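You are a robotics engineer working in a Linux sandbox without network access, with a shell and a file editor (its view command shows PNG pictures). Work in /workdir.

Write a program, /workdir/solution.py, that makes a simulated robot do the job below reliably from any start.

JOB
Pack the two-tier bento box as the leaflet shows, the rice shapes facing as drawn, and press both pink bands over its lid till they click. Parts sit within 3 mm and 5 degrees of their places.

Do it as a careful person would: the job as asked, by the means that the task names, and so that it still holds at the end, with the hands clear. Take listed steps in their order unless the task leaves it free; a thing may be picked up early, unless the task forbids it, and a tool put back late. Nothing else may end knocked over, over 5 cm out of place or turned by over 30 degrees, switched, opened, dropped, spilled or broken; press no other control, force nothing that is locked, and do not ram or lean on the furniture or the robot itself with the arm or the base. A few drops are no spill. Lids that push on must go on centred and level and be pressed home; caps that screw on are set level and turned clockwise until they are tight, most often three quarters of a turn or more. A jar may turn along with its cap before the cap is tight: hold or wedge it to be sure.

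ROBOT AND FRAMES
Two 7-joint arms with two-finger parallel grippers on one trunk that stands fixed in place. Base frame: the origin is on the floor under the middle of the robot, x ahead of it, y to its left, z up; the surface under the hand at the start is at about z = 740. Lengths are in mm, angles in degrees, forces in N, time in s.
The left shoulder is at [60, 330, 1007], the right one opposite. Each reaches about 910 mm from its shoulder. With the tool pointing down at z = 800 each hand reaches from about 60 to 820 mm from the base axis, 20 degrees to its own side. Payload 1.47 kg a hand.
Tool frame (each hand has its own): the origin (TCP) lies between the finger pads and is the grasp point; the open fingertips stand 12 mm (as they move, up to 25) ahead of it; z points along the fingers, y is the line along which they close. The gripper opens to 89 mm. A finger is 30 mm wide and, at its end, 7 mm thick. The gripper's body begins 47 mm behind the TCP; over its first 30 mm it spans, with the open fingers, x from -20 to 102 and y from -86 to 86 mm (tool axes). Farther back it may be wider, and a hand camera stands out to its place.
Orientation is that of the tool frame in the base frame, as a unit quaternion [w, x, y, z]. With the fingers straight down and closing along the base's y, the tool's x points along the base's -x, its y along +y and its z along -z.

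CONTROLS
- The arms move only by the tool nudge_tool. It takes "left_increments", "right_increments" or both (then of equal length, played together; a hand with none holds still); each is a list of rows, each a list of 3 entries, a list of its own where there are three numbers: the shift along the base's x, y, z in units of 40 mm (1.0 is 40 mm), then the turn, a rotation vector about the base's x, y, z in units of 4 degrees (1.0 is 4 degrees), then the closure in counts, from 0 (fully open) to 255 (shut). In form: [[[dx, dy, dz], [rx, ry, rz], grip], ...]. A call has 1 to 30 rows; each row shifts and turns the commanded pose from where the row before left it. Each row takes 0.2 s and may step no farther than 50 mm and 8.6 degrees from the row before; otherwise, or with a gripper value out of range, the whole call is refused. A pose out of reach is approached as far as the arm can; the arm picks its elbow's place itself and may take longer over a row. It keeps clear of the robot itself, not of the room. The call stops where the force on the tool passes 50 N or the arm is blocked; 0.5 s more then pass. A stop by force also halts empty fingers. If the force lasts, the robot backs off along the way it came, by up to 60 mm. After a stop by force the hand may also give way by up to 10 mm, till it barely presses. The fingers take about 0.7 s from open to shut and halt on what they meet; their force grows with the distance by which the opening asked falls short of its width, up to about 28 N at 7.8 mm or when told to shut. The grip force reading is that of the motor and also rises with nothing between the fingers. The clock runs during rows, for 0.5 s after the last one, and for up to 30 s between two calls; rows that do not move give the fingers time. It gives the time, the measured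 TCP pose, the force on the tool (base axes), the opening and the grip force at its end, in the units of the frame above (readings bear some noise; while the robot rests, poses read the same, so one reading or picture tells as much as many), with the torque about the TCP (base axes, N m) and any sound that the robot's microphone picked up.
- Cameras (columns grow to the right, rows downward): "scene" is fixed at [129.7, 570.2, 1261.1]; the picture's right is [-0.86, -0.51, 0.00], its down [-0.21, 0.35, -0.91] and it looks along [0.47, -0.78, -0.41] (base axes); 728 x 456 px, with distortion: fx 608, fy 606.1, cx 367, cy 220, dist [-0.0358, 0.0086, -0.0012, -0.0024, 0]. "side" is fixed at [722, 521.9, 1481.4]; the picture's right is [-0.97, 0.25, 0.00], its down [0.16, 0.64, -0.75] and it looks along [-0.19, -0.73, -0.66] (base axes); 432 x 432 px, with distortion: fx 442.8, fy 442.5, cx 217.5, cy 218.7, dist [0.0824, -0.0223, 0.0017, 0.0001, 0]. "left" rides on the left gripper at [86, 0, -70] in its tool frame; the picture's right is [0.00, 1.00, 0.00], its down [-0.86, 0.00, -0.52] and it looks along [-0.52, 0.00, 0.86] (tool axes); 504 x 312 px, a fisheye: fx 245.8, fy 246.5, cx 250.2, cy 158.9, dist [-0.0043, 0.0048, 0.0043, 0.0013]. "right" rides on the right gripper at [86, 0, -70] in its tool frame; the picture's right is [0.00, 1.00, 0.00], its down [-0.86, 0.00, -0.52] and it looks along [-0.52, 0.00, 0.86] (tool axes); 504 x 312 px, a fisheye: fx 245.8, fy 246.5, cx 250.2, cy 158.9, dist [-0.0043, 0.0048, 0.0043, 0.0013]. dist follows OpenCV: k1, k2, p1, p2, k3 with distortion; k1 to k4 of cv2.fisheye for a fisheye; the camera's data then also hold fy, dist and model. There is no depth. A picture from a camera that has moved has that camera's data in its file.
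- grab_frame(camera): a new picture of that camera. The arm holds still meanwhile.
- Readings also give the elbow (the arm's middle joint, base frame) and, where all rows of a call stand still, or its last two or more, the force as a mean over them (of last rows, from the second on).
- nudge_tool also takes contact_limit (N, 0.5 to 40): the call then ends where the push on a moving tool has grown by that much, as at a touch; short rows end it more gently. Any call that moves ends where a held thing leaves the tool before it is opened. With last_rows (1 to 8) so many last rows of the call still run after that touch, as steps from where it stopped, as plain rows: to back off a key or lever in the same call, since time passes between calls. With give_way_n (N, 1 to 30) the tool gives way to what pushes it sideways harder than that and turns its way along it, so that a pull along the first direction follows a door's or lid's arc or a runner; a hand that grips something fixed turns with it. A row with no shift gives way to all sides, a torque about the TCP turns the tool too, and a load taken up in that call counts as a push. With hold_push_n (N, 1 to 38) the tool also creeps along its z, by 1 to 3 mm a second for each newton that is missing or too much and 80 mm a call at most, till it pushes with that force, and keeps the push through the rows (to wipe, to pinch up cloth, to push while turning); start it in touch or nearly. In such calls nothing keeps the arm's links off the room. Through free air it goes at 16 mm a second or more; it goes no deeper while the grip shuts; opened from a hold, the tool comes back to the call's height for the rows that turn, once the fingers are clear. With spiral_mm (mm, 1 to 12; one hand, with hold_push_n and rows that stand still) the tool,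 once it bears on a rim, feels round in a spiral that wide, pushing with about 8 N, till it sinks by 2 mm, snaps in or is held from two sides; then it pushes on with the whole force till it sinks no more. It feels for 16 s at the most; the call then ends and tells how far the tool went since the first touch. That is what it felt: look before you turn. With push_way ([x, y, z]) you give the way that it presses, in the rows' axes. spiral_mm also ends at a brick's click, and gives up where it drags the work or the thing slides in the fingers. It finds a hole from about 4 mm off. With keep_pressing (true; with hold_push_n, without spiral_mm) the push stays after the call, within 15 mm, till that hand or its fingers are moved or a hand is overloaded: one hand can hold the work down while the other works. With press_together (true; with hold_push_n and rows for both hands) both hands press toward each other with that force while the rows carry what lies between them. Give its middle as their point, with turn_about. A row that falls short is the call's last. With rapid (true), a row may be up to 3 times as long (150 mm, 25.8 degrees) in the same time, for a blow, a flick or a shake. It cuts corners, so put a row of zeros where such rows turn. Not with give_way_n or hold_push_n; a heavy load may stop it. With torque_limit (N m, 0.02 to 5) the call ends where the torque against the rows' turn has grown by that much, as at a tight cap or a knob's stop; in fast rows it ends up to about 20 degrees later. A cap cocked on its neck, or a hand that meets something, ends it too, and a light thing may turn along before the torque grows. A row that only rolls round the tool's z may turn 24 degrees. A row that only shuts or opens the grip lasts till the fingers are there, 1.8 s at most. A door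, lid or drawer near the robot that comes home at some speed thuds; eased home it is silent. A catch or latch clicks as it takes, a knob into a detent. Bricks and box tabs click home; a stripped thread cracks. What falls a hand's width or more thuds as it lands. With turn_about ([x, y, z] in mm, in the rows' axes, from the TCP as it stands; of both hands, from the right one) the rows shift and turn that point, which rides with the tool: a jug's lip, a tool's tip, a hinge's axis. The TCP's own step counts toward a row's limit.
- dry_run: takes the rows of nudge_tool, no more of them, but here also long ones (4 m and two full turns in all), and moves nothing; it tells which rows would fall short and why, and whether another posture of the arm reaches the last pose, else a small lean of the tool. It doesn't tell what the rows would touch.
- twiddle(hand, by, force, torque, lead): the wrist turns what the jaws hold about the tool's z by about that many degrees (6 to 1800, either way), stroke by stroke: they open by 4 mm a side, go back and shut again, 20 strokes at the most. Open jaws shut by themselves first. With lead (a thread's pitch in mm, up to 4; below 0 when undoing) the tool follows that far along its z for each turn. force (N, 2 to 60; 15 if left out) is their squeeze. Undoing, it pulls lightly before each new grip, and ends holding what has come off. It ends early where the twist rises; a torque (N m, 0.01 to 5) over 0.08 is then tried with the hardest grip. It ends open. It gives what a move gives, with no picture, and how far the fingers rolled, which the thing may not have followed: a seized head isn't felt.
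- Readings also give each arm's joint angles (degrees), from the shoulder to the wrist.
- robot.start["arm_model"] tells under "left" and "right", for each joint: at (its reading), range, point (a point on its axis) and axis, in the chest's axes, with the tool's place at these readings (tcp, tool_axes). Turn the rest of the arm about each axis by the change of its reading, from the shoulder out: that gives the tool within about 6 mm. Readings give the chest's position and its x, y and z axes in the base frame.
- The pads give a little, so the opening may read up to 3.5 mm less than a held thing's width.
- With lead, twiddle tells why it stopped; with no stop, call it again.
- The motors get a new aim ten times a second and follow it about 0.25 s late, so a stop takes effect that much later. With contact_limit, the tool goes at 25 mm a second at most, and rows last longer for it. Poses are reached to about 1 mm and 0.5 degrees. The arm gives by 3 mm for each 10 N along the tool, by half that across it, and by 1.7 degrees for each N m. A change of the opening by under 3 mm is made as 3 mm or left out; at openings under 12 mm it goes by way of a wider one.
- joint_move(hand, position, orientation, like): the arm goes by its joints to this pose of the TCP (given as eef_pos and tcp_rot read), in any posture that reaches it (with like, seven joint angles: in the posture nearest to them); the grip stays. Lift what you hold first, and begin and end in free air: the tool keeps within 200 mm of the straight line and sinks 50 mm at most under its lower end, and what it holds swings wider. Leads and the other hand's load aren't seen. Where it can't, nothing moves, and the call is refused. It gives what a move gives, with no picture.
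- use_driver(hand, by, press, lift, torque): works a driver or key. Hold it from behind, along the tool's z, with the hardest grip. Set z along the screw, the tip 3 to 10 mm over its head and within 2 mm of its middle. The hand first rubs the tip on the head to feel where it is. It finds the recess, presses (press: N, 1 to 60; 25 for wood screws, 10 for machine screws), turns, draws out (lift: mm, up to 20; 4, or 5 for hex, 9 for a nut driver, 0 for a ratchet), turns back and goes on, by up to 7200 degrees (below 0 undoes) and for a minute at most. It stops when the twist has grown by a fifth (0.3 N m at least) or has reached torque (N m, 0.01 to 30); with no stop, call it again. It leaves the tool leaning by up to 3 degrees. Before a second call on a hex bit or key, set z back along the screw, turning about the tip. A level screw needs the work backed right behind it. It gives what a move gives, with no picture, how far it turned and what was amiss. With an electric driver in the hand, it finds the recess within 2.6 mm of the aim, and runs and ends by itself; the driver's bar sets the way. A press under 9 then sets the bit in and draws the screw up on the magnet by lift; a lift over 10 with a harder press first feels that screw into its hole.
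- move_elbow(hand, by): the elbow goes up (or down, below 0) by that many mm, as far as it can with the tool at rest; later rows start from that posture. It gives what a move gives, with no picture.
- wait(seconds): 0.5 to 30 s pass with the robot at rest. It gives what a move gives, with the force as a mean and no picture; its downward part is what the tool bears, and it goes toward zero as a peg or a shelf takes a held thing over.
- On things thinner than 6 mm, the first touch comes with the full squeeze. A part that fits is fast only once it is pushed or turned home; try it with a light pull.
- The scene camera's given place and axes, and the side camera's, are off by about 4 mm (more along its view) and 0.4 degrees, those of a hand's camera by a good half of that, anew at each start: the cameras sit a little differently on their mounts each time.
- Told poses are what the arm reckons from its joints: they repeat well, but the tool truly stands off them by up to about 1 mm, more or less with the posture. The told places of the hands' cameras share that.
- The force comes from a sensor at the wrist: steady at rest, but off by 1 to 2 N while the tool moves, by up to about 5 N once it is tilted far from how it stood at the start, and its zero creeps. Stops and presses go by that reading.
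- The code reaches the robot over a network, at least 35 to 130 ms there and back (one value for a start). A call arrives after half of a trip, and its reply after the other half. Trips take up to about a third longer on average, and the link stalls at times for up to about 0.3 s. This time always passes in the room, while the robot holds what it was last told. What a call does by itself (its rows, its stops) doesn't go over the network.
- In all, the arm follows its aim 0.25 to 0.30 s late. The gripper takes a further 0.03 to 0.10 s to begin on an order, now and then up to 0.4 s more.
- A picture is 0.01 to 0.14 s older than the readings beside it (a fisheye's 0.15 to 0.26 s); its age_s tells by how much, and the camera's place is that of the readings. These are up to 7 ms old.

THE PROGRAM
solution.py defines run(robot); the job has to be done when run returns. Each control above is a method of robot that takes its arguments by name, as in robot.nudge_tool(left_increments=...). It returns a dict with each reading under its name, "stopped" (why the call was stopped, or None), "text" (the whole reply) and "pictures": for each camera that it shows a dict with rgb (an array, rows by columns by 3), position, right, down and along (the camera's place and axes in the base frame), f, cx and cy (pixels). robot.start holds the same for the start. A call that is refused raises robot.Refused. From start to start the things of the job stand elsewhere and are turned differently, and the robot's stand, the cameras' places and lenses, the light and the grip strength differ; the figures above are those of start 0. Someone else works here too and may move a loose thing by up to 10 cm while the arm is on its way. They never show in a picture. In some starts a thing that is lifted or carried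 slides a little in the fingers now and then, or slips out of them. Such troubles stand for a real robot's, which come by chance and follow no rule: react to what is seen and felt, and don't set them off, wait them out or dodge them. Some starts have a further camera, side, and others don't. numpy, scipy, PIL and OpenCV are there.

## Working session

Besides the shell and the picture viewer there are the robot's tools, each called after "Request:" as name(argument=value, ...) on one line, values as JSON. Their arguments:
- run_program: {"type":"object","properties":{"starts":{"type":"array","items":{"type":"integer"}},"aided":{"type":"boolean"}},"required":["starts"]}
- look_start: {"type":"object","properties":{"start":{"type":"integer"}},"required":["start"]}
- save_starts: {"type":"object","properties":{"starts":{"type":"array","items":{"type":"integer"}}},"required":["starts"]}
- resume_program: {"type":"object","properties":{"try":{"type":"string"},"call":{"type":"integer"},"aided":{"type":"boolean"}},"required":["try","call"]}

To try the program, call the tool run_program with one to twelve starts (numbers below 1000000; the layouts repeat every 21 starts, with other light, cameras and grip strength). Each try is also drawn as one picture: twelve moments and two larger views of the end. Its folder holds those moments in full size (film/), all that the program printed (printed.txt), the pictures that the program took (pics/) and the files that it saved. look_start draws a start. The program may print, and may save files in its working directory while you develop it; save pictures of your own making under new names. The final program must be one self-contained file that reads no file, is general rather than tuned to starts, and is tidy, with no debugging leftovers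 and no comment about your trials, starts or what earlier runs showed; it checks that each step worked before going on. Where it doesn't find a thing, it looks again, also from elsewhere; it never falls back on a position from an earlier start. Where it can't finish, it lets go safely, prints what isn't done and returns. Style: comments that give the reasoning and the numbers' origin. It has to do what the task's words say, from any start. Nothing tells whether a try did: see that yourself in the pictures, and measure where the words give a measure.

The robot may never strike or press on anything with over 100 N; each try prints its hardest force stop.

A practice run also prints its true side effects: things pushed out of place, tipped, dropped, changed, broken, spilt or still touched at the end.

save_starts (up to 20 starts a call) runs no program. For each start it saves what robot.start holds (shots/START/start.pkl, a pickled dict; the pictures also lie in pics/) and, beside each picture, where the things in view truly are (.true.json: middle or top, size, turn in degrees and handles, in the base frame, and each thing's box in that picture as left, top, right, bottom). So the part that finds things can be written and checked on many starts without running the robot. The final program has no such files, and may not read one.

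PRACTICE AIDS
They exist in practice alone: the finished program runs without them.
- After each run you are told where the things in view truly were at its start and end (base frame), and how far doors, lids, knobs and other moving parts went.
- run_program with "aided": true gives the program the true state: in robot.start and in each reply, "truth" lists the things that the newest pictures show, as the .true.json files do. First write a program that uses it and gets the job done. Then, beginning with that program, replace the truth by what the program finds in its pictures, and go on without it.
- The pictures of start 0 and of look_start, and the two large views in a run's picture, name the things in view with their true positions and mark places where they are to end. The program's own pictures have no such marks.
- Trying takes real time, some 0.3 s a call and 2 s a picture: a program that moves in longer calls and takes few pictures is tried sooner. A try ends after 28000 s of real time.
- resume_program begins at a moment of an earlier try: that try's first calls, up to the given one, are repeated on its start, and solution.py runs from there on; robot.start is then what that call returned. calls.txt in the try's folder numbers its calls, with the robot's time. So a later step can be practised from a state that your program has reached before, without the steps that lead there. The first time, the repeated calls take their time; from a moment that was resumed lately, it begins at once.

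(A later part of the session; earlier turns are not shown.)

Request:
run_program(starts=[107,97,99,90,98,85,95,87,91,92,93,94], aided=true)

```text
start 107: the program ran to its end; ended at 1651 s after 1141 calls; force stops 0; side effects: none; picture: runs/060_start107/film.png
truly, at the start (base frame, mm): bento box middle [669.0, -218.0, 763.0], turned -88.0 degrees; upper bento tier middle [766.0, 22.0, 766.0], turned 104.0 degrees; bento lid middle [800.0, -225.0, 760.0], turned -92.0 degrees; green divider middle [621.0, 39.0, 764.0], turned -84.0 degrees; green divider middle [625.0, -1.0, 764.0], turned -84.0 degrees; green divider middle [629.0, -41.0, 764.0], turned -84.0 degrees; green divider middle [633.0, -80.0, 764.0], turned -84.0 degrees; heart onigiri middle [538.0, -438.0, 762.0], turned 136.0 degrees; heart onigiri middle [574.0, -527.0, 762.0], turned 35.0 degrees; triangle onigiri middle [826.0, -516.0, 762.0], turned 81.0 degrees; orange food cup middle [547.0, -114.0, 750.0], turned -12.0 degrees; omelette roll middle [610.0, -421.0, 762.0], turned -57.0 degrees; orange food cup middle [654.0, -524.0, 759.0], turned -17.0 degrees; omelette roll middle [691.0, -422.0, 762.0], turned -5.0 degrees; cherry tomato middle [405.0, -381.0, 752.0], turned 85.0 degrees; meatball middle [837.0, -342.0, 753.0], turned -27.0 degrees
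truly, at the end (base frame, mm): bento box middle [340.0, -38.0, 762.0], turned -91.0 degrees; upper bento tier middle [340.0, -38.0, 804.0], turned 89.0 degrees; bento lid middle [340.0, -38.0, 843.0], turned 89.0 degrees; green divider middle [341.0, -9.0, 805.0], turned -91.0 degrees; green divider middle [340.0, -9.0, 760.0], turned 89.0 degrees; green divider middle [340.0, -66.0, 760.0], turned 90.0 degrees; green divider middle [341.0, -66.0, 805.0], turned 90.0 degrees; heart onigiri middle [341.0, 19.0, 757.0], turned -90.0 degrees; heart onigiri middle [339.0, -95.0, 757.0], turned -90.0 degrees; triangle onigiri middle [338.0, -34.0, 757.0], turned 29.0 degrees; orange food cup middle [361.0, 20.0, 799.0], turned -162.0 degrees; omelette roll middle [361.0, -38.0, 802.0], turned -28.0 degrees; orange food cup middle [320.0, 19.0, 799.0], turned -123.0 degrees; omelette roll middle [318.0, -37.0, 802.0], turned 25.0 degrees; cherry tomato middle [319.0, 20.0, 805.0], turned -169.0 degrees; meatball middle [362.0, 20.0, 806.0], turned 109.0 degrees
Packed, and both bands clicked. No part measures over 1.7 mm or 0.9 degrees off.
end 1650s calls 1141 pics 166 real 1581

start 97: the program ran to its end; ended at 1309 s after 978 calls; force stops 0; side effects: none; picture: runs/060_start97/film.png
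truly, at the start (base frame, mm): bento box middle [670.0, -125.0, 763.0], turned -90.0 degrees; upper bento tier middle [740.0, 123.0, 766.0], turned -52.0 degrees; bento lid middle [800.0, -125.0, 760.0], turned -92.0 degrees; green divider middle [530.0, 161.0, 764.0], turned -61.0 degrees; green divider middle [549.0, 126.0, 764.0], turned -61.0 degrees; green divider middle [568.0, 91.0, 764.0], turned -61.0 degrees; green divider middle [587.0, 56.0, 764.0], turned -61.0 degrees; heart onigiri middle [439.0, -198.0, 753.0], turned -86.0 degrees; heart onigiri middle [559.0, -343.0, 762.0], turned -176.0 degrees; triangle onigiri middle [644.0, -409.0, 762.0], turned 35.0 degrees; orange food cup middle [458.0, -389.0, 750.0], turned -73.0 degrees; omelette roll middle [435.0, -327.0, 753.0], turned -177.0 degrees; orange food cup middle [762.0, -405.0, 759.0], turned -14.0 degrees; omelette roll middle [644.0, -286.0, 762.0], turned -107.0 degrees; cherry tomato middle [871.0, -389.0, 752.0], turned -22.0 degrees; meatball middle [801.0, -227.0, 753.0], turned -173.0 degrees
truly, at the end (base frame, mm): bento box middle [341.0, -38.0, 762.0], turned -91.0 degrees; upper bento tier middle [341.0, -38.0, 804.0], turned -91.0 degrees; bento lid middle [341.0, -38.0, 843.0], turned -91.0 degrees; green divider middle [341.0, -67.0, 805.0], turned -91.0 degrees; green divider middle [342.0, -10.0, 805.0], turned -91.0 degrees; green divider middle [341.0, -10.0, 760.0], turned -90.0 degrees; green divider middle [340.0, -67.0, 760.0], turned -91.0 degrees; heart onigiri middle [341.0, 19.0, 757.0], turned -90.0 degrees; heart onigiri middle [340.0, -95.0, 757.0], turned -89.0 degrees; triangle onigiri middle [345.0, -38.0, 757.0], turned -90.0 degrees; orange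 food cup middle [364.0, 18.0, 799.0], turned 167.0 degrees; omelette roll middle [363.0, -39.0, 802.0], turned -119.0 degrees; orange food cup middle [320.0, 19.0, 799.0], turned -149.0 degrees; omelette roll middle [319.0, -38.0, 802.0], turned -151.0 degrees; cherry tomato middle [320.0, 19.0, 805.0], turned -67.0 degrees; meatball middle [363.0, 17.0, 806.0], turned 19.0 degrees
Packed, and both bands clicked. No part measures over 1.3 mm or 1.1 degrees off.
end 1309s calls 978 pics 133 real 1193

start 99: the program ran to its end; ended at 1374 s after 995 calls; force stops 1, the hardest at 50 N; side effects: none; picture: runs/060_start99/film.png
truly, at the start (base frame, mm): bento box middle [672.0, -156.0, 763.0], turned -94.0 degrees; upper bento tier middle [476.0, 41.0, 766.0], turned -61.0 degrees; bento lid middle [798.0, -147.0, 760.0], turned -91.0 degrees; green divider middle [649.0, 144.0, 764.0], turned -79.0 degrees; green divider middle [657.0, 105.0, 764.0], turned -79.0 degrees; green divider middle [664.0, 66.0, 764.0], turned -79.0 degrees; green divider middle [672.0, 27.0, 764.0], turned -79.0 degrees; heart onigiri middle [581.0, -299.0, 759.0], turned 9.0 degrees; heart onigiri middle [531.0, -504.0, 758.0], turned -3.0 degrees; triangle onigiri middle [437.0, -133.0, 753.0], turned 55.0 degrees; orange food cup middle [475.0, -300.0, 750.0], turned 74.0 degrees; omelette roll middle [399.0, -247.0, 753.0], turned -16.0 degrees; orange food cup middle [682.0, -321.0, 759.0], turned -26.0 degrees; omelette roll middle [722.0, -413.0, 762.0], turned 106.0 degrees; cherry tomato middle [639.0, -516.0, 752.0], turned -33.0 degrees; meatball middle [851.0, -491.0, 753.0], turned 61.0 degrees
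truly, at the end (base frame, mm): bento box middle [300.0, -45.0, 762.0], turned -89.0 degrees; upper bento tier middle [301.0, -44.0, 804.0], turned -89.0 degrees; bento lid middle [798.0, -147.0, 760.0], turned -91.0 degrees; green divider middle [301.0, -73.0, 805.0], turned -89.0 degrees; green divider middle [301.0, -16.0, 806.0], turned -89.0 degrees; green divider middle [300.0, -73.0, 760.0], turned -89.0 degrees; green divider middle [300.0, -17.0, 760.0], turned -89.0 degrees; heart onigiri middle [299.0, 13.0, 757.0], turned -90.0 degrees; heart onigiri middle [300.0, -103.0, 757.0], turned -90.0 degrees; triangle onigiri middle [298.0, -49.0, 757.0], turned 151.0 degrees; orange food cup middle [324.0, 10.0, 799.0], turned -136.0 degrees; omelette roll middle [399.0, -247.0, 753.0], turned -16.0 degrees; orange food cup middle [279.0, 13.0, 799.0], turned 139.0 degrees; omelette roll middle [722.0, -413.0, 762.0], turned 106.0 degrees; cherry tomato middle [639.0, -516.0, 752.0], turned -33.0 degrees; meatball middle [325.0, 13.0, 806.0], turned 149.0 degrees
Giving up: the fingertips have no room on the cup.
Not packed: meatball, tomato, roll, roll, fish cake, pot, lid, band, band.
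end 1374s calls 995 pics 148 real 1198

start 90: the program ran to its end; ended at 1670 s after 1183 calls; force stops 0; side effects: none; picture: runs/060_start90/film.png
truly, at the start (base frame, mm): bento box middle [667.0, -130.0, 763.0], turned -92.0 degrees; upper bento tier middle [771.0, 99.0, 766.0], turned -105.0 degrees; bento lid middle [800.0, -125.0, 760.0], turned -92.0 degrees; green divider middle [579.0, 146.0, 764.0], turned -60.0 degrees; green divider middle [599.0, 111.0, 764.0], turned -60.0 degrees; green divider middle [619.0, 77.0, 764.0], turned -60.0 degrees; green divider middle [640.0, 42.0, 764.0], turned -60.0 degrees; heart onigiri middle [732.0, -265.0, 762.0], turned 75.0 degrees; heart onigiri middle [501.0, -36.0, 753.0], turned -156.0 degrees; triangle onigiri middle [385.0, -340.0, 753.0], turned 18.0 degrees; orange food cup middle [455.0, -381.0, 750.0], turned -47.0 degrees; omelette roll middle [687.0, -415.0, 762.0], turned 96.0 degrees; orange food cup middle [621.0, -263.0, 759.0], turned -133.0 degrees; omelette roll middle [577.0, -389.0, 762.0], turned -60.0 degrees; cherry tomato middle [592.0, -468.0, 752.0], turned 47.0 degrees; meatball middle [884.0, -387.0, 752.0], turned -175.0 degrees
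truly, at the end (base frame, mm): bento box middle [338.0, -37.0, 762.0], turned -90.0 degrees; upper bento tier middle [338.0, -37.0, 804.0], turned -90.0 degrees; bento lid middle [338.0, -37.0, 843.0], turned 89.0 degrees; green divider middle [339.0, -8.0, 805.0], turned -90.0 degrees; green divider middle [338.0, -9.0, 761.0], turned -90.0 degrees; green divider middle [338.0, -66.0, 760.0], turned -90.0 degrees; green divider middle [339.0, -66.0, 805.0], turned -90.0 degrees; heart onigiri middle [338.0, -95.0, 757.0], turned -90.0 degrees; heart onigiri middle [338.0, 20.0, 757.0], turned -91.0 degrees; triangle onigiri middle [343.0, -38.0, 757.0], turned -90.0 degrees; orange food cup middle [317.0, 21.0, 799.0], turned 66.0 degrees; omelette roll middle [317.0, -37.0, 802.0], turned -115.0 degrees; orange food cup middle [360.0, 20.0, 799.0], turned 18.0 degrees; omelette roll middle [360.0, -37.0, 802.0], turned 135.0 degrees; cherry tomato middle [318.0, 20.0, 806.0], turned 135.0 degrees; meatball middle [359.0, 20.0, 805.0], turned -75.0 degrees
Packed, and both bands clicked. No part measures over 1.5 mm or 0.7 degrees off.
end 1670s calls 1183 pics 162 real 1440

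start 98: the program ran to its end; ended at 1652 s after 1176 calls; force stops 0; side effects: none; picture: runs/060_start98/film.png
truly, at the start (base frame, mm): bento box middle [674.0, -228.0, 763.0], turned -90.0 degrees; upper bento tier middle [766.0, 6.0, 766.0], turned 100.0 degrees; bento lid middle [798.0, -209.0, 760.0], turned -89.0 degrees; green divider middle [556.0, 33.0, 764.0], turned -54.0 degrees; green divider middle [580.0, 1.0, 764.0], turned -54.0 degrees; green divider middle [604.0, -32.0, 764.0], turned -54.0 degrees; green divider middle [627.0, -64.0, 764.0], turned -54.0 degrees; heart onigiri middle [414.0, -328.0, 753.0], turned 126.0 degrees; heart onigiri middle [484.0, -492.0, 756.0], turned -128.0 degrees; triangle onigiri middle [535.0, -414.0, 762.0], turned 65.0 degrees; orange food cup middle [629.0, -389.0, 759.0], turned -90.0 degrees; omelette roll middle [655.0, -469.0, 762.0], turned 42.0 degrees; orange food cup middle [720.0, -351.0, 756.0], turned 125.0 degrees; omelette roll middle [718.0, -497.0, 762.0], turned 87.0 degrees; cherry tomato middle [837.0, -542.0, 752.0], turned -150.0 degrees; meatball middle [728.0, -570.0, 752.0], turned 50.0 degrees
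truly, at the end (base frame, mm): bento box middle [340.0, -34.0, 762.0], turned -91.0 degrees; upper bento tier middle [341.0, -35.0, 804.0], turned 89.0 degrees; bento lid middle [341.0, -35.0, 843.0], turned 89.0 degrees; green divider middle [341.0, -6.0, 760.0], turned -91.0 degrees; green divider middle [340.0, -63.0, 760.0], turned -91.0 degrees; green divider middle [341.0, -6.0, 805.0], turned -91.0 degrees; green divider middle [340.0, -64.0, 805.0], turned -91.0 degrees; heart onigiri middle [340.0, 23.0, 757.0], turned -91.0 degrees; heart onigiri middle [339.0, -91.0, 757.0], turned -91.0 degrees; triangle onigiri middle [339.0, -38.0, 757.0], turned 149.0 degrees; orange food cup middle [364.0, 22.0, 799.0], turned 134.0 degrees; omelette roll middle [362.0, -36.0, 802.0], turned 41.0 degrees; orange food cup middle [320.0, 22.0, 799.0], turned -101.0 degrees; omelette roll middle [319.0, -35.0, 802.0], turned 130.0 degrees; cherry tomato middle [321.0, 22.0, 805.0], turned 153.0 degrees; meatball middle [363.0, 21.0, 805.0], turned 63.0 degrees
Packed, and both bands clicked. No part measures over 1.2 mm or 0.8 degrees off.
end 1652s calls 1176 pics 164 real 1403

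start 85: the program ran to its end; ended at 1465 s after 972 calls; force stops 0; side effects: none; picture: runs/060_start85/film.png
truly, at the start (base frame, mm): bento box middle [672.0, -107.0, 763.0], turned -90.0 degrees; upper bento tier middle [717.0, 97.0, 766.0], turned 75.0 degrees; bento lid middle [800.0, -125.0, 760.0], turned -92.0 degrees; green divider middle [564.0, 146.0, 764.0], turned -116.0 degrees; green divider middle [547.0, 110.0, 764.0], turned -116.0 degrees; green divider middle [529.0, 74.0, 764.0], turned -116.0 degrees; green divider middle [512.0, 38.0, 764.0], turned -116.0 degrees; heart onigiri middle [590.0, -464.0, 753.0], turned 21.0 degrees; heart onigiri middle [510.0, -378.0, 762.0], turned 105.0 degrees; triangle onigiri middle [444.0, -244.0, 753.0], turned 119.0 degrees; orange food cup middle [422.0, -427.0, 750.0], turned -60.0 degrees; omelette roll middle [842.0, -436.0, 758.0], turned 139.0 degrees; orange food cup middle [419.0, -340.0, 750.0], turned 128.0 degrees; omelette roll middle [616.0, -391.0, 762.0], turned 129.0 degrees; cherry tomato middle [658.0, -246.0, 752.0], turned 40.0 degrees; meatball middle [757.0, -228.0, 752.0], turned 136.0 degrees
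truly, at the end (base frame, mm): bento box middle [319.0, -35.0, 762.0], turned 89.0 degrees; upper bento tier middle [319.0, -35.0, 804.0], turned 89.0 degrees; bento lid middle [319.0, -35.0, 843.0], turned 89.0 degrees; green divider middle [319.0, -64.0, 805.0], turned -91.0 degrees; green divider middle [319.0, -6.0, 805.0], turned -91.0 degrees; green divider middle [320.0, -63.0, 760.0], turned -91.0 degrees; green divider middle [320.0, -6.0, 760.0], turned -91.0 degrees; heart onigiri middle [318.0, -93.0, 757.0], turned -91.0 degrees; heart onigiri middle [320.0, 22.0, 757.0], turned -90.0 degrees; triangle onigiri middle [323.0, -35.0, 757.0], turned -91.0 degrees; orange food cup middle [298.0, 23.0, 799.0], turned -151.0 degrees; omelette roll middle [298.0, -34.0, 802.0], turned -177.0 degrees; orange food cup middle [341.0, 22.0, 799.0], turned 23.0 degrees; omelette roll middle [340.0, -35.0, 802.0], turned 158.0 degrees; cherry tomato middle [299.0, 23.0, 805.0], turned 10.0 degrees; meatball middle [342.0, 22.0, 805.0], turned -136.0 degrees
Packed, and both bands clicked. No part measures over 1.2 mm or 0.7 degrees off.
end 1465s calls 972 pics 133 real 1307

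start 95: the program ran to its end; ended at 2744 s after 2030 calls; force stops 0; side effects: none; picture: runs/060_start95/film.png
truly, at the start (base frame, mm): bento box middle [670.0, -175.0, 763.0], turned -90.0 degrees; upper bento tier middle [676.0, 81.0, 766.0], turned -78.0 degrees; bento lid middle [800.0, -175.0, 760.0], turned -92.0 degrees; green divider middle [495.0, 47.0, 764.0], turned -99.0 degrees; green divider middle [489.0, 8.0, 764.0], turned -99.0 degrees; green divider middle [483.0, -32.0, 764.0], turned -99.0 degrees; green divider middle [477.0, -72.0, 764.0], turned -99.0 degrees; heart onigiri middle [476.0, -277.0, 753.0], turned 56.0 degrees; heart onigiri middle [544.0, -435.0, 762.0], turned 84.0 degrees; triangle onigiri middle [357.0, -317.0, 753.0], turned 28.0 degrees; orange food cup middle [652.0, -314.0, 759.0], turned 131.0 degrees; omelette roll middle [678.0, -522.0, 753.0], turned -64.0 degrees; orange food cup middle [566.0, -347.0, 759.0], turned -102.0 degrees; omelette roll middle [385.0, -468.0, 753.0], turned -33.0 degrees; cherry tomato middle [591.0, -537.0, 752.0], turned -105.0 degrees; meatball middle [553.0, -261.0, 752.0], turned -85.0 degrees
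truly, at the end (base frame, mm): bento box middle [321.0, -43.0, 762.0], turned -90.0 degrees; upper bento tier middle [321.0, -42.0, 804.0], turned -90.0 degrees; bento lid middle [321.0, -42.0, 843.0], turned 90.0 degrees; green divider middle [321.0, -70.0, 805.0], turned -90.0 degrees; green divider middle [321.0, -13.0, 805.0], turned -90.0 degrees; green divider middle [321.0, -71.0, 760.0], turned -90.0 degrees; green divider middle [321.0, -15.0, 760.0], turned -91.0 degrees; heart onigiri middle [321.0, 15.0, 757.0], turned -90.0 degrees; heart onigiri middle [321.0, -100.0, 757.0], turned -90.0 degrees; triangle onigiri middle [319.0, -40.0, 757.0], turned 30.0 degrees; orange food cup middle [299.0, 15.0, 799.0], turned -36.0 degrees; omelette roll middle [300.0, -42.0, 802.0], turned -63.0 degrees; orange food cup middle [343.0, 15.0, 799.0], turned 123.0 degrees; omelette roll middle [342.0, -43.0, 802.0], turned -79.0 degrees; cherry tomato middle [300.0, 15.0, 805.0], turned -135.0 degrees; meatball middle [343.0, 15.0, 805.0], turned -12.0 degrees
Giving up: the band is not to be seen.
Not packed: band.
end 2744s calls 2030 pics 391 real 2104

start 87: the program ran to its end; ended at 1699 s after 1177 calls; force stops 0; side effects: none; picture: runs/060_start87/film.png
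truly, at the start (base frame, mm): bento box middle [676.0, -136.0, 763.0], turned -87.0 degrees; upper bento tier middle [781.0, 110.0, 766.0], turned 76.0 degrees; bento lid middle [801.0, -113.0, 760.0], turned -91.0 degrees; green divider middle [638.0, 138.0, 764.0], turned -93.0 degrees; green divider middle [636.0, 98.0, 764.0], turned -93.0 degrees; green divider middle [634.0, 58.0, 764.0], turned -93.0 degrees; green divider middle [631.0, 18.0, 764.0], turned -93.0 degrees; heart onigiri middle [540.0, 45.0, 753.0], turned 98.0 degrees; heart onigiri middle [541.0, -456.0, 757.0], turned 68.0 degrees; triangle onigiri middle [726.0, -407.0, 762.0], turned -73.0 degrees; orange food cup middle [821.0, -276.0, 759.0], turned 4.0 degrees; omelette roll middle [904.0, -427.0, 753.0], turned -92.0 degrees; orange food cup middle [456.0, -238.0, 750.0], turned -133.0 degrees; omelette roll middle [639.0, -435.0, 762.0], turned 21.0 degrees; cherry tomato middle [458.0, -423.0, 752.0], turned -133.0 degrees; meatball middle [389.0, -328.0, 752.0], turned 121.0 degrees
truly, at the end (base frame, mm): bento box middle [339.0, -37.0, 762.0], turned -91.0 degrees; upper bento tier middle [339.0, -37.0, 804.0], turned 89.0 degrees; bento lid middle [339.0, -36.0, 843.0], turned -91.0 degrees; green divider middle [339.0, -65.0, 805.0], turned -91.0 degrees; green divider middle [339.0, -8.0, 805.0], turned -91.0 degrees; green divider middle [339.0, -65.0, 760.0], turned -90.0 degrees; green divider middle [339.0, -8.0, 760.0], turned -91.0 degrees; heart onigiri middle [339.0, 21.0, 757.0], turned -91.0 degrees; heart onigiri middle [338.0, -94.0, 757.0], turned -91.0 degrees; triangle onigiri middle [337.0, -34.0, 757.0], turned 28.0 degrees; orange food cup middle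 [317.0, 21.0, 799.0], turned -146.0 degrees; omelette roll middle [317.0, -37.0, 802.0], turned 10.0 degrees; orange food cup middle [361.0, 20.0, 799.0], turned 1.0 degrees; omelette roll middle [360.0, -37.0, 802.0], turned 105.0 degrees; cherry tomato middle [319.0, 20.0, 805.0], turned -149.0 degrees; meatball middle [361.0, 19.0, 805.0], turned -146.0 degrees
Packed, and both bands clicked. No part measures over 1.5 mm or 1.1 degrees off.
end 1699s calls 1177 pics 167 real 1445

start 91: the program ran to its end; ended at 1409 s after 991 calls; force stops 0; side effects: none; picture: runs/060_start91/film.png
truly, at the start (base frame, mm): bento box middle [673.0, -122.0, 763.0], turned -90.0 degrees; upper bento tier middle [799.0, 117.0, 766.0], turned -92.0 degrees; bento lid middle [804.0, -128.0, 760.0], turned -89.0 degrees; green divider middle [539.0, 154.0, 764.0], turned -94.0 degrees; green divider middle [536.0, 114.0, 764.0], turned -94.0 degrees; green divider middle [533.0, 74.0, 764.0], turned -94.0 degrees; green divider middle [530.0, 34.0, 764.0], turned -94.0 degrees; heart onigiri middle [566.0, -246.0, 759.0], turned 12.0 degrees; heart onigiri middle [523.0, -448.0, 760.0], turned -132.0 degrees; triangle onigiri middle [458.0, -279.0, 753.0], turned -94.0 degrees; orange food cup middle [495.0, -150.0, 750.0], turned -86.0 degrees; omelette roll middle [569.0, -363.0, 762.0], turned 5.0 degrees; orange food cup middle [882.0, -394.0, 750.0], turned -158.0 degrees; omelette roll middle [710.0, -273.0, 762.0], turned 97.0 degrees; cherry tomato middle [669.0, -465.0, 752.0], turned 64.0 degrees; meatball middle [532.0, -313.0, 761.0], turned 160.0 degrees
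truly, at the end (base frame, mm): bento box middle [321.0, -41.0, 762.0], turned 89.0 degrees; upper bento tier middle [322.0, -41.0, 804.0], turned 89.0 degrees; bento lid middle [322.0, -41.0, 843.0], turned -91.0 degrees; green divider middle [321.0, -69.0, 805.0], turned -91.0 degrees; green divider middle [323.0, -12.0, 805.0], turned -91.0 degrees; green divider middle [321.0, -70.0, 760.0], turned -91.0 degrees; green divider middle [322.0, -13.0, 760.0], turned 88.0 degrees; heart onigiri middle [322.0, 15.0, 757.0], turned -91.0 degrees; heart onigiri middle [320.0, -98.0, 757.0], turned -91.0 degrees; triangle onigiri middle [320.0, -38.0, 757.0], turned 29.0 degrees; orange food cup middle [345.0, 15.0, 799.0], turned 3.0 degrees; omelette roll middle [343.0, -42.0, 802.0], turned 32.0 degrees; orange food cup middle [302.0, 15.0, 799.0], turned 20.0 degrees; omelette roll middle [300.0, -41.0, 802.0], turned 142.0 degrees; cherry tomato middle [301.0, 17.0, 805.0], turned 64.0 degrees; meatball middle [344.0, 15.0, 805.0], turned 130.0 degrees
Packed, and both bands clicked. No part measures over 1.8 mm or 0.4 degrees off.
end 1409s calls 991 pics 141 real 1237

start 92: the program ran to its end; ended at 1508 s after 1084 calls; force stops 0; side effects: none; picture: runs/060_start92/film.png
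truly, at the start (base frame, mm): bento box middle [670.0, -125.0, 763.0], turned -90.0 degrees; upper bento tier middle [459.0, 60.0, 766.0], turned -60.0 degrees; bento lid middle [794.0, -114.0, 760.0], turned -92.0 degrees; green divider middle [676.0, 124.0, 764.0], turned -109.0 degrees; green divider middle [663.0, 86.0, 764.0], turned -109.0 degrees; green divider middle [651.0, 48.0, 764.0], turned -109.0 degrees; green divider middle [638.0, 10.0, 764.0], turned -109.0 degrees; heart onigiri middle [804.0, -348.0, 762.0], turned 99.0 degrees; heart onigiri middle [575.0, -244.0, 758.0], turned 88.0 degrees; triangle onigiri middle [363.0, -193.0, 753.0], turned 114.0 degrees; orange food cup middle [446.0, -462.0, 750.0], turned -22.0 degrees; omelette roll middle [606.0, -414.0, 762.0], turned 0.0 degrees; orange food cup middle [650.0, -247.0, 755.0], turned 16.0 degrees; omelette roll middle [429.0, -274.0, 753.0], turned 28.0 degrees; cherry tomato middle [743.0, -468.0, 752.0], turned 58.0 degrees; meatball middle [671.0, -394.0, 761.0], turned -16.0 degrees
truly, at the end (base frame, mm): bento box middle [300.0, -40.0, 762.0], turned -91.0 degrees; upper bento tier middle [300.0, -39.0, 804.0], turned -91.0 degrees; bento lid middle [300.0, -40.0, 843.0], turned 89.0 degrees; green divider middle [300.0, -68.0, 805.0], turned -91.0 degrees; green divider middle [300.0, -10.0, 805.0], turned -91.0 degrees; green divider middle [300.0, -68.0, 760.0], turned -91.0 degrees; green divider middle [299.0, -12.0, 760.0], turned -91.0 degrees; heart onigiri middle [299.0, -97.0, 757.0], turned -91.0 degrees; heart onigiri middle [300.0, 18.0, 757.0], turned -91.0 degrees; triangle onigiri middle [298.0, -37.0, 757.0], turned 29.0 degrees; orange food cup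 middle [279.0, 19.0, 799.0], turned -112.0 degrees; omelette roll middle [278.0, -39.0, 802.0], turned 58.0 degrees; orange food cup middle [322.0, 18.0, 799.0], turned 90.0 degrees; omelette roll middle [321.0, -39.0, 802.0], turned 41.0 degrees; cherry tomato middle [280.0, 18.0, 805.0], turned 43.0 degrees; meatball middle [322.0, 18.0, 805.0], turned -2.0 degrees
Packed, and both bands clicked. No part measures over 1.6 mm or 0.5 degrees off.
end 1508s calls 1084 pics 145 real 1303

start 93: the program ran to its end; ended at 1616 s after 1095 calls; force stops 0; side effects: none; picture: runs/060_start93/film.png
truly, at the start (base frame, mm): bento box middle [670.0, -125.0, 763.0], turned -90.0 degrees; upper bento tier middle [512.0, 61.0, 766.0], turned 81.0 degrees; bento lid middle [800.0, -125.0, 760.0], turned -92.0 degrees; green divider middle [747.0, 167.0, 764.0], turned -95.0 degrees; green divider middle [743.0, 128.0, 764.0], turned -95.0 degrees; green divider middle [740.0, 88.0, 764.0], turned -95.0 degrees; green divider middle [736.0, 48.0, 764.0], turned -95.0 degrees; heart onigiri middle [523.0, -317.0, 762.0], turned 168.0 degrees; heart onigiri middle [690.0, -466.0, 753.0], turned 21.0 degrees; triangle onigiri middle [384.0, -293.0, 753.0], turned 124.0 degrees; orange food cup middle [394.0, -132.0, 750.0], turned 8.0 degrees; omelette roll middle [776.0, -325.0, 762.0], turned -1.0 degrees; orange food cup middle [772.0, -436.0, 759.0], turned 3.0 degrees; omelette roll middle [700.0, -391.0, 762.0], turned 53.0 degrees; cherry tomato middle [827.0, -270.0, 761.0], turned -150.0 degrees; meatball middle [462.0, -379.0, 752.0], turned -111.0 degrees
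truly, at the end (base frame, mm): bento box middle [299.0, 21.0, 762.0], turned 89.0 degrees; upper bento tier middle [299.0, 21.0, 804.0], turned 89.0 degrees; bento lid middle [298.0, 21.0, 843.0], turned 89.0 degrees; green divider middle [299.0, -8.0, 805.0], turned -91.0 degrees; green divider middle [300.0, 50.0, 805.0], turned -91.0 degrees; green divider middle [298.0, -8.0, 760.0], turned 89.0 degrees; green divider middle [299.0, 49.0, 760.0], turned 89.0 degrees; heart onigiri middle [299.0, 78.0, 757.0], turned -92.0 degrees; heart onigiri middle [297.0, -36.0, 757.0], turned -90.0 degrees; triangle onigiri middle [297.0, 24.0, 757.0], turned 29.0 degrees; orange food cup middle [321.0, 77.0, 799.0], turned 126.0 degrees; omelette roll middle [277.0, 21.0, 802.0], turned -151.0 degrees; orange food cup middle [278.0, 78.0, 799.0], turned -117.0 degrees; omelette roll middle [321.0, 21.0, 802.0], turned 66.0 degrees; cherry tomato middle [278.0, 78.0, 805.0], turned -151.0 degrees; fish cake middle [277.0, -36.0, 799.0], turned 49.0 degrees
Packed, and both bands clicked. No part measures over 1.9 mm or 1.7 degrees off.
end 1616s calls 1095 pics 151 real 1398

start 94: the program ran to its end; ended at 1339 s after 945 calls; force stops 0; side effects: none; picture: runs/060_start94/film.png
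truly, at the start (base frame, mm): bento box middle [665.0, -146.0, 763.0], turned -89.0 degrees; upper bento tier middle [737.0, 129.0, 766.0], turned -76.0 degrees; bento lid middle [785.0, -108.0, 760.0], turned -90.0 degrees; green divider middle [568.0, 149.0, 764.0], turned -77.0 degrees; green divider middle [577.0, 110.0, 764.0], turned -77.0 degrees; green divider middle [586.0, 71.0, 764.0], turned -77.0 degrees; green divider middle [595.0, 32.0, 764.0], turned -77.0 degrees; heart onigiri middle [718.0, -281.0, 762.0], turned 41.0 degrees; heart onigiri middle [430.0, -265.0, 753.0], turned -177.0 degrees; triangle onigiri middle [629.0, -437.0, 762.0], turned 108.0 degrees; orange food cup middle [506.0, -212.0, 750.0], turned 114.0 degrees; omelette roll middle [386.0, -335.0, 753.0], turned 164.0 degrees; orange food cup middle [763.0, -429.0, 759.0], turned 80.0 degrees; omelette roll middle [820.0, -312.0, 762.0], turned -152.0 degrees; cherry tomato middle [398.0, -182.0, 752.0], turned 139.0 degrees; meatball middle [530.0, -418.0, 761.0], turned -127.0 degrees
truly, at the end (base frame, mm): bento box middle [340.0, -19.0, 762.0], turned -90.0 degrees; upper bento tier middle [340.0, -20.0, 804.0], turned -90.0 degrees; bento lid middle [340.0, -19.0, 843.0], turned 90.0 degrees; green divider middle [340.0, -47.0, 805.0], turned -90.0 degrees; green divider middle [341.0, 9.0, 805.0], turned -90.0 degrees; green divider middle [340.0, -48.0, 760.0], turned -90.0 degrees; green divider middle [340.0, 9.0, 760.0], turned -90.0 degrees; heart onigiri middle [340.0, -77.0, 757.0], turned -91.0 degrees; heart onigiri middle [340.0, 37.0, 757.0], turned -91.0 degrees; triangle onigiri middle [338.0, -23.0, 757.0], turned 151.0 degrees; orange food cup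 middle [363.0, 38.0, 799.0], turned -127.0 degrees; omelette roll middle [362.0, -20.0, 802.0], turned -137.0 degrees; orange food cup middle [318.0, 38.0, 799.0], turned -41.0 degrees; omelette roll middle [319.0, -19.0, 802.0], turned 146.0 degrees; cherry tomato middle [319.0, 37.0, 805.0], turned 137.0 degrees; meatball middle [362.0, 38.0, 805.0], turned -159.0 degrees
Packed, and both bands clicked. No part measures over 1.3 mm or 1.1 degrees off.
end 1339s calls 945 pics 130 real 1195
```

```bash
cd /workdir; python sm.py 060 600
```

```text
## 85 1459s worst 1.5 divider BAD [] own: fish0.8 pot0.6 band1.1 band0.6
   772:right hand did not get therex2; 1260:FEEL tier True
## 87 1693s worst 1.6 cup BAD [] own: fish0.3 pot1.5 band0.5 band1.
   788:right arm stopped on its way; 791:meatball has slipped out; 946:right hand did not get there; 1334:DRAG fish cake; 1439:FEEL tier True
## 90 1668s worst 1.5 tomato BAD [] own: fish1.5 pot0.6 band0.6 band1.5
   205:FEEL divider True; 734:cup is not in its place; 1353:FEEL tier True; 1410:right hand did not get there; 1414:lid has slipped out; 1504:FEEL lid True; 1522:right hand did not get there; 1525:band has slipped out
## 91 1407s worst 1.5 cup BAD [] own: fish0.4 pot0.4 band1.6 band1.
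   1175:DRAG pot; 1211:FEEL tier True
## 92 1502s worst 1.5 divider BAD [] own: fish1.2 pot1.6 band1.5 band0.5
   192:FEEL divider True; 230:left arm stopped on its way; 233:divider has slipped out; 247:FEEL divider False; 302:FEEL divider Truex2; 878:right hand did not get there; 1310:FEEL tier True
## 93 1610s worst 1.6 meatball BAD [] own: fish0.7 pot0.1 band0.1 band1.3
   321:triangle has moved; 1400:FEEL tier True
## 94 1333s worst 1.8 cup BAD [] own: fish0.4 pot0.7 band0.1 band0.9
   916:right hand did not get there; 1147:FEEL tier True
## 95 2740s worst 1.1 roll BAD [] own: fish0.9 pot1.3 band0.4
   288:right hand did not get there; 291:triangle has slipped out; 322:REVERSED triangle False [2.127000093460083]; 1048:right hand did not get therex2; 1298:DRAG pot; 1331:FEEL tier True; 1434:right arm stopped on its way; 1438:band has slipped out; 1734:band is not to be seenx10
## 97 1303s worst 1.7 meatball BAD [] own: fish1.1 pot1.3 band0.8 band0.5
   726:right hand did not get there; 1096:DRAG pot; 1128:FEEL tier True
## 98 1647s worst 1.4 tier BAD [] own: fish0.6 pot0.2 band1.2 band0.1
   223:divider does not go in; 312:right hand did not get therex3; 993:tomato is not in its place; 1052:tomato has slipped out; 1080:DRAG tomato; 1092:tomato was under a finger; 1127:DRAG tomato; 1139:tomato was under a finger; 1425:DRAG pot; 1461:FEEL tier True
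## 99 1370s worst 639.6 tomato BAD ['lid 508.3 y2 t0', 'cup 4.2 y0 t0', 'roll 216.7 y0 t0', 'roll 544.2 y0 t0', 'tomato 639.6 y0 t0', 'meatball 3.5 y0 t0'] own:
   363:right hand did not get there; 988:meatball is not in its placex2; 1129:jaws missed meatball; 1301:left hand did not get there; 1305:meatball has slipped out; 1317:DRAG cup; 1317:fingertips have no room on cup; 1330:DRAG cup; 1330:fingertips have no room on cup; 1342:DRAG cup; 1342:fingertips have no room on cup; 1354:DRAG cup; 1354:fingertips have no room on cup; 1370:DRAG cup; 1370:fingertips have no room on cup
## 107 1645s worst 2.0 cup BAD [] own: fish1.7 pot1.2 band0.7 band1.3
   977:right arm stopped on its way; 980:roll has slipped out; 1015:REVERSED roll False [4.460000038146973]; 1015:DRAG roll; 1071:REVERSED roll False [4.2220001220703125]; 1088:DRAG rollx2; 1204:fish cake has moved; 1410:DRAG pot; 1442:FEEL tier True; 1625:band has slipped out; 1645:FEEL band True
```

```bash
cd /workdir && ls && wc -l src/*.py && cat f.sh && cat build.sh
```

```text
a1
a1.py
a2
b1.py
b2.py
b3.py
b4.py
b5.py
b6.py
balls.pkl
bento.py
bento_old.py
bic.pkl
bic.py
bic2.pkl
bic2.py
bicf.pkl
bs.py
bs2.py
build.sh
cal.py
cam.py
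cb.py
cols.pkl
det.py
diag.py
dims.py
dr.py
ds.py
dv.py
e1.py
e10.py
e11.py
e12.py
e13.py
e14.py
e15.py
e16.py
e17.py
e18.py
e2.py
e3.py
e4.py
e5.py
e6.py
e7.py
e8.py
e9.py
ed.py
f.sh
fcal.pkl
fcal.py
fcal2.py
g.sh
leaf.py
lf1.py
lf2.py
lg.sh
lv.sh
mk.sh
mkres.py
mm.py
mont.py
off.py
p1.py
p10.py
p11.py
p12.py
p13.py
p14.py
p15.py
p16.py
p17.py
p18.py
p19.py
p2.py
p20.py
p21.py
p22.py
p23.py
p24.py
p25.py
p26.py
p27.py
p28.py
p29.py
p3.py
p30.py
p31.py
p32.py
p33.py
p34.py
p35.py
p36.py
p37.py
p38.py
p4.py
p5.py
p6.py
p7.py
p8.py
p9.py
pics
rdiag.py
rim.py
rim2.py
runs
rv.py
s1.txt
s2.txt
shots
sim.py
sl.py
sm.py
solution.py
solution_keep.py
src
src_031
src_036
src_037
src_039
src_041
src_046
src_053
src_056
st.py
start0
t.py
t1.py
t10.py
t11.py
t12.py
t13.py
t14.py
t15.py
t16.py
t17.py
t18.py
t19.py
t2.py
t20.py
t21.py
t22.py
t23.py
t24.py
t25.py
t26.py
t27.py
t28.py
t29.py
t3.py
t30.npy
t30.py
t31.py
t32.py
t33.py
t34.py
t35.py
t36.py
t37.py
t38.py
t39.py
t4.py
t40.py
t41.py
t42.py
t5.py
t6.py
t7.py
t8.py
t9.py
tr.py
v
worlds.pkl
x1.py
xlib.py
    93 src/a_base.py
   177 src/b_shapes.py
   390 src/c_camera.py
   341 src/d_world.py
   423 src/e_arm.py
   230 src/f_grasps.py
   691 src/g_job.py
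   122 src/z_dev.py
  2467 total
f () 
{ 
    awk -v a=$2 -v b=$3 '{t=$1+0} t>=a&&t<=b' runs/${RUN}_start$1/log.txt | grep -E "$4" | sed -E 's/ c[0-9]+//; s/\.0([], ])/\1/g; s/ +/ /g; s/ m[0-9.]+ e[0-9.]+ w[0-9.]+//; s/ err.*//' | cut -c1-${5:-120}
}
cat src/[a-y]_*.py > bento.py; cat bento.py src/z_dev.py > solution.py
```

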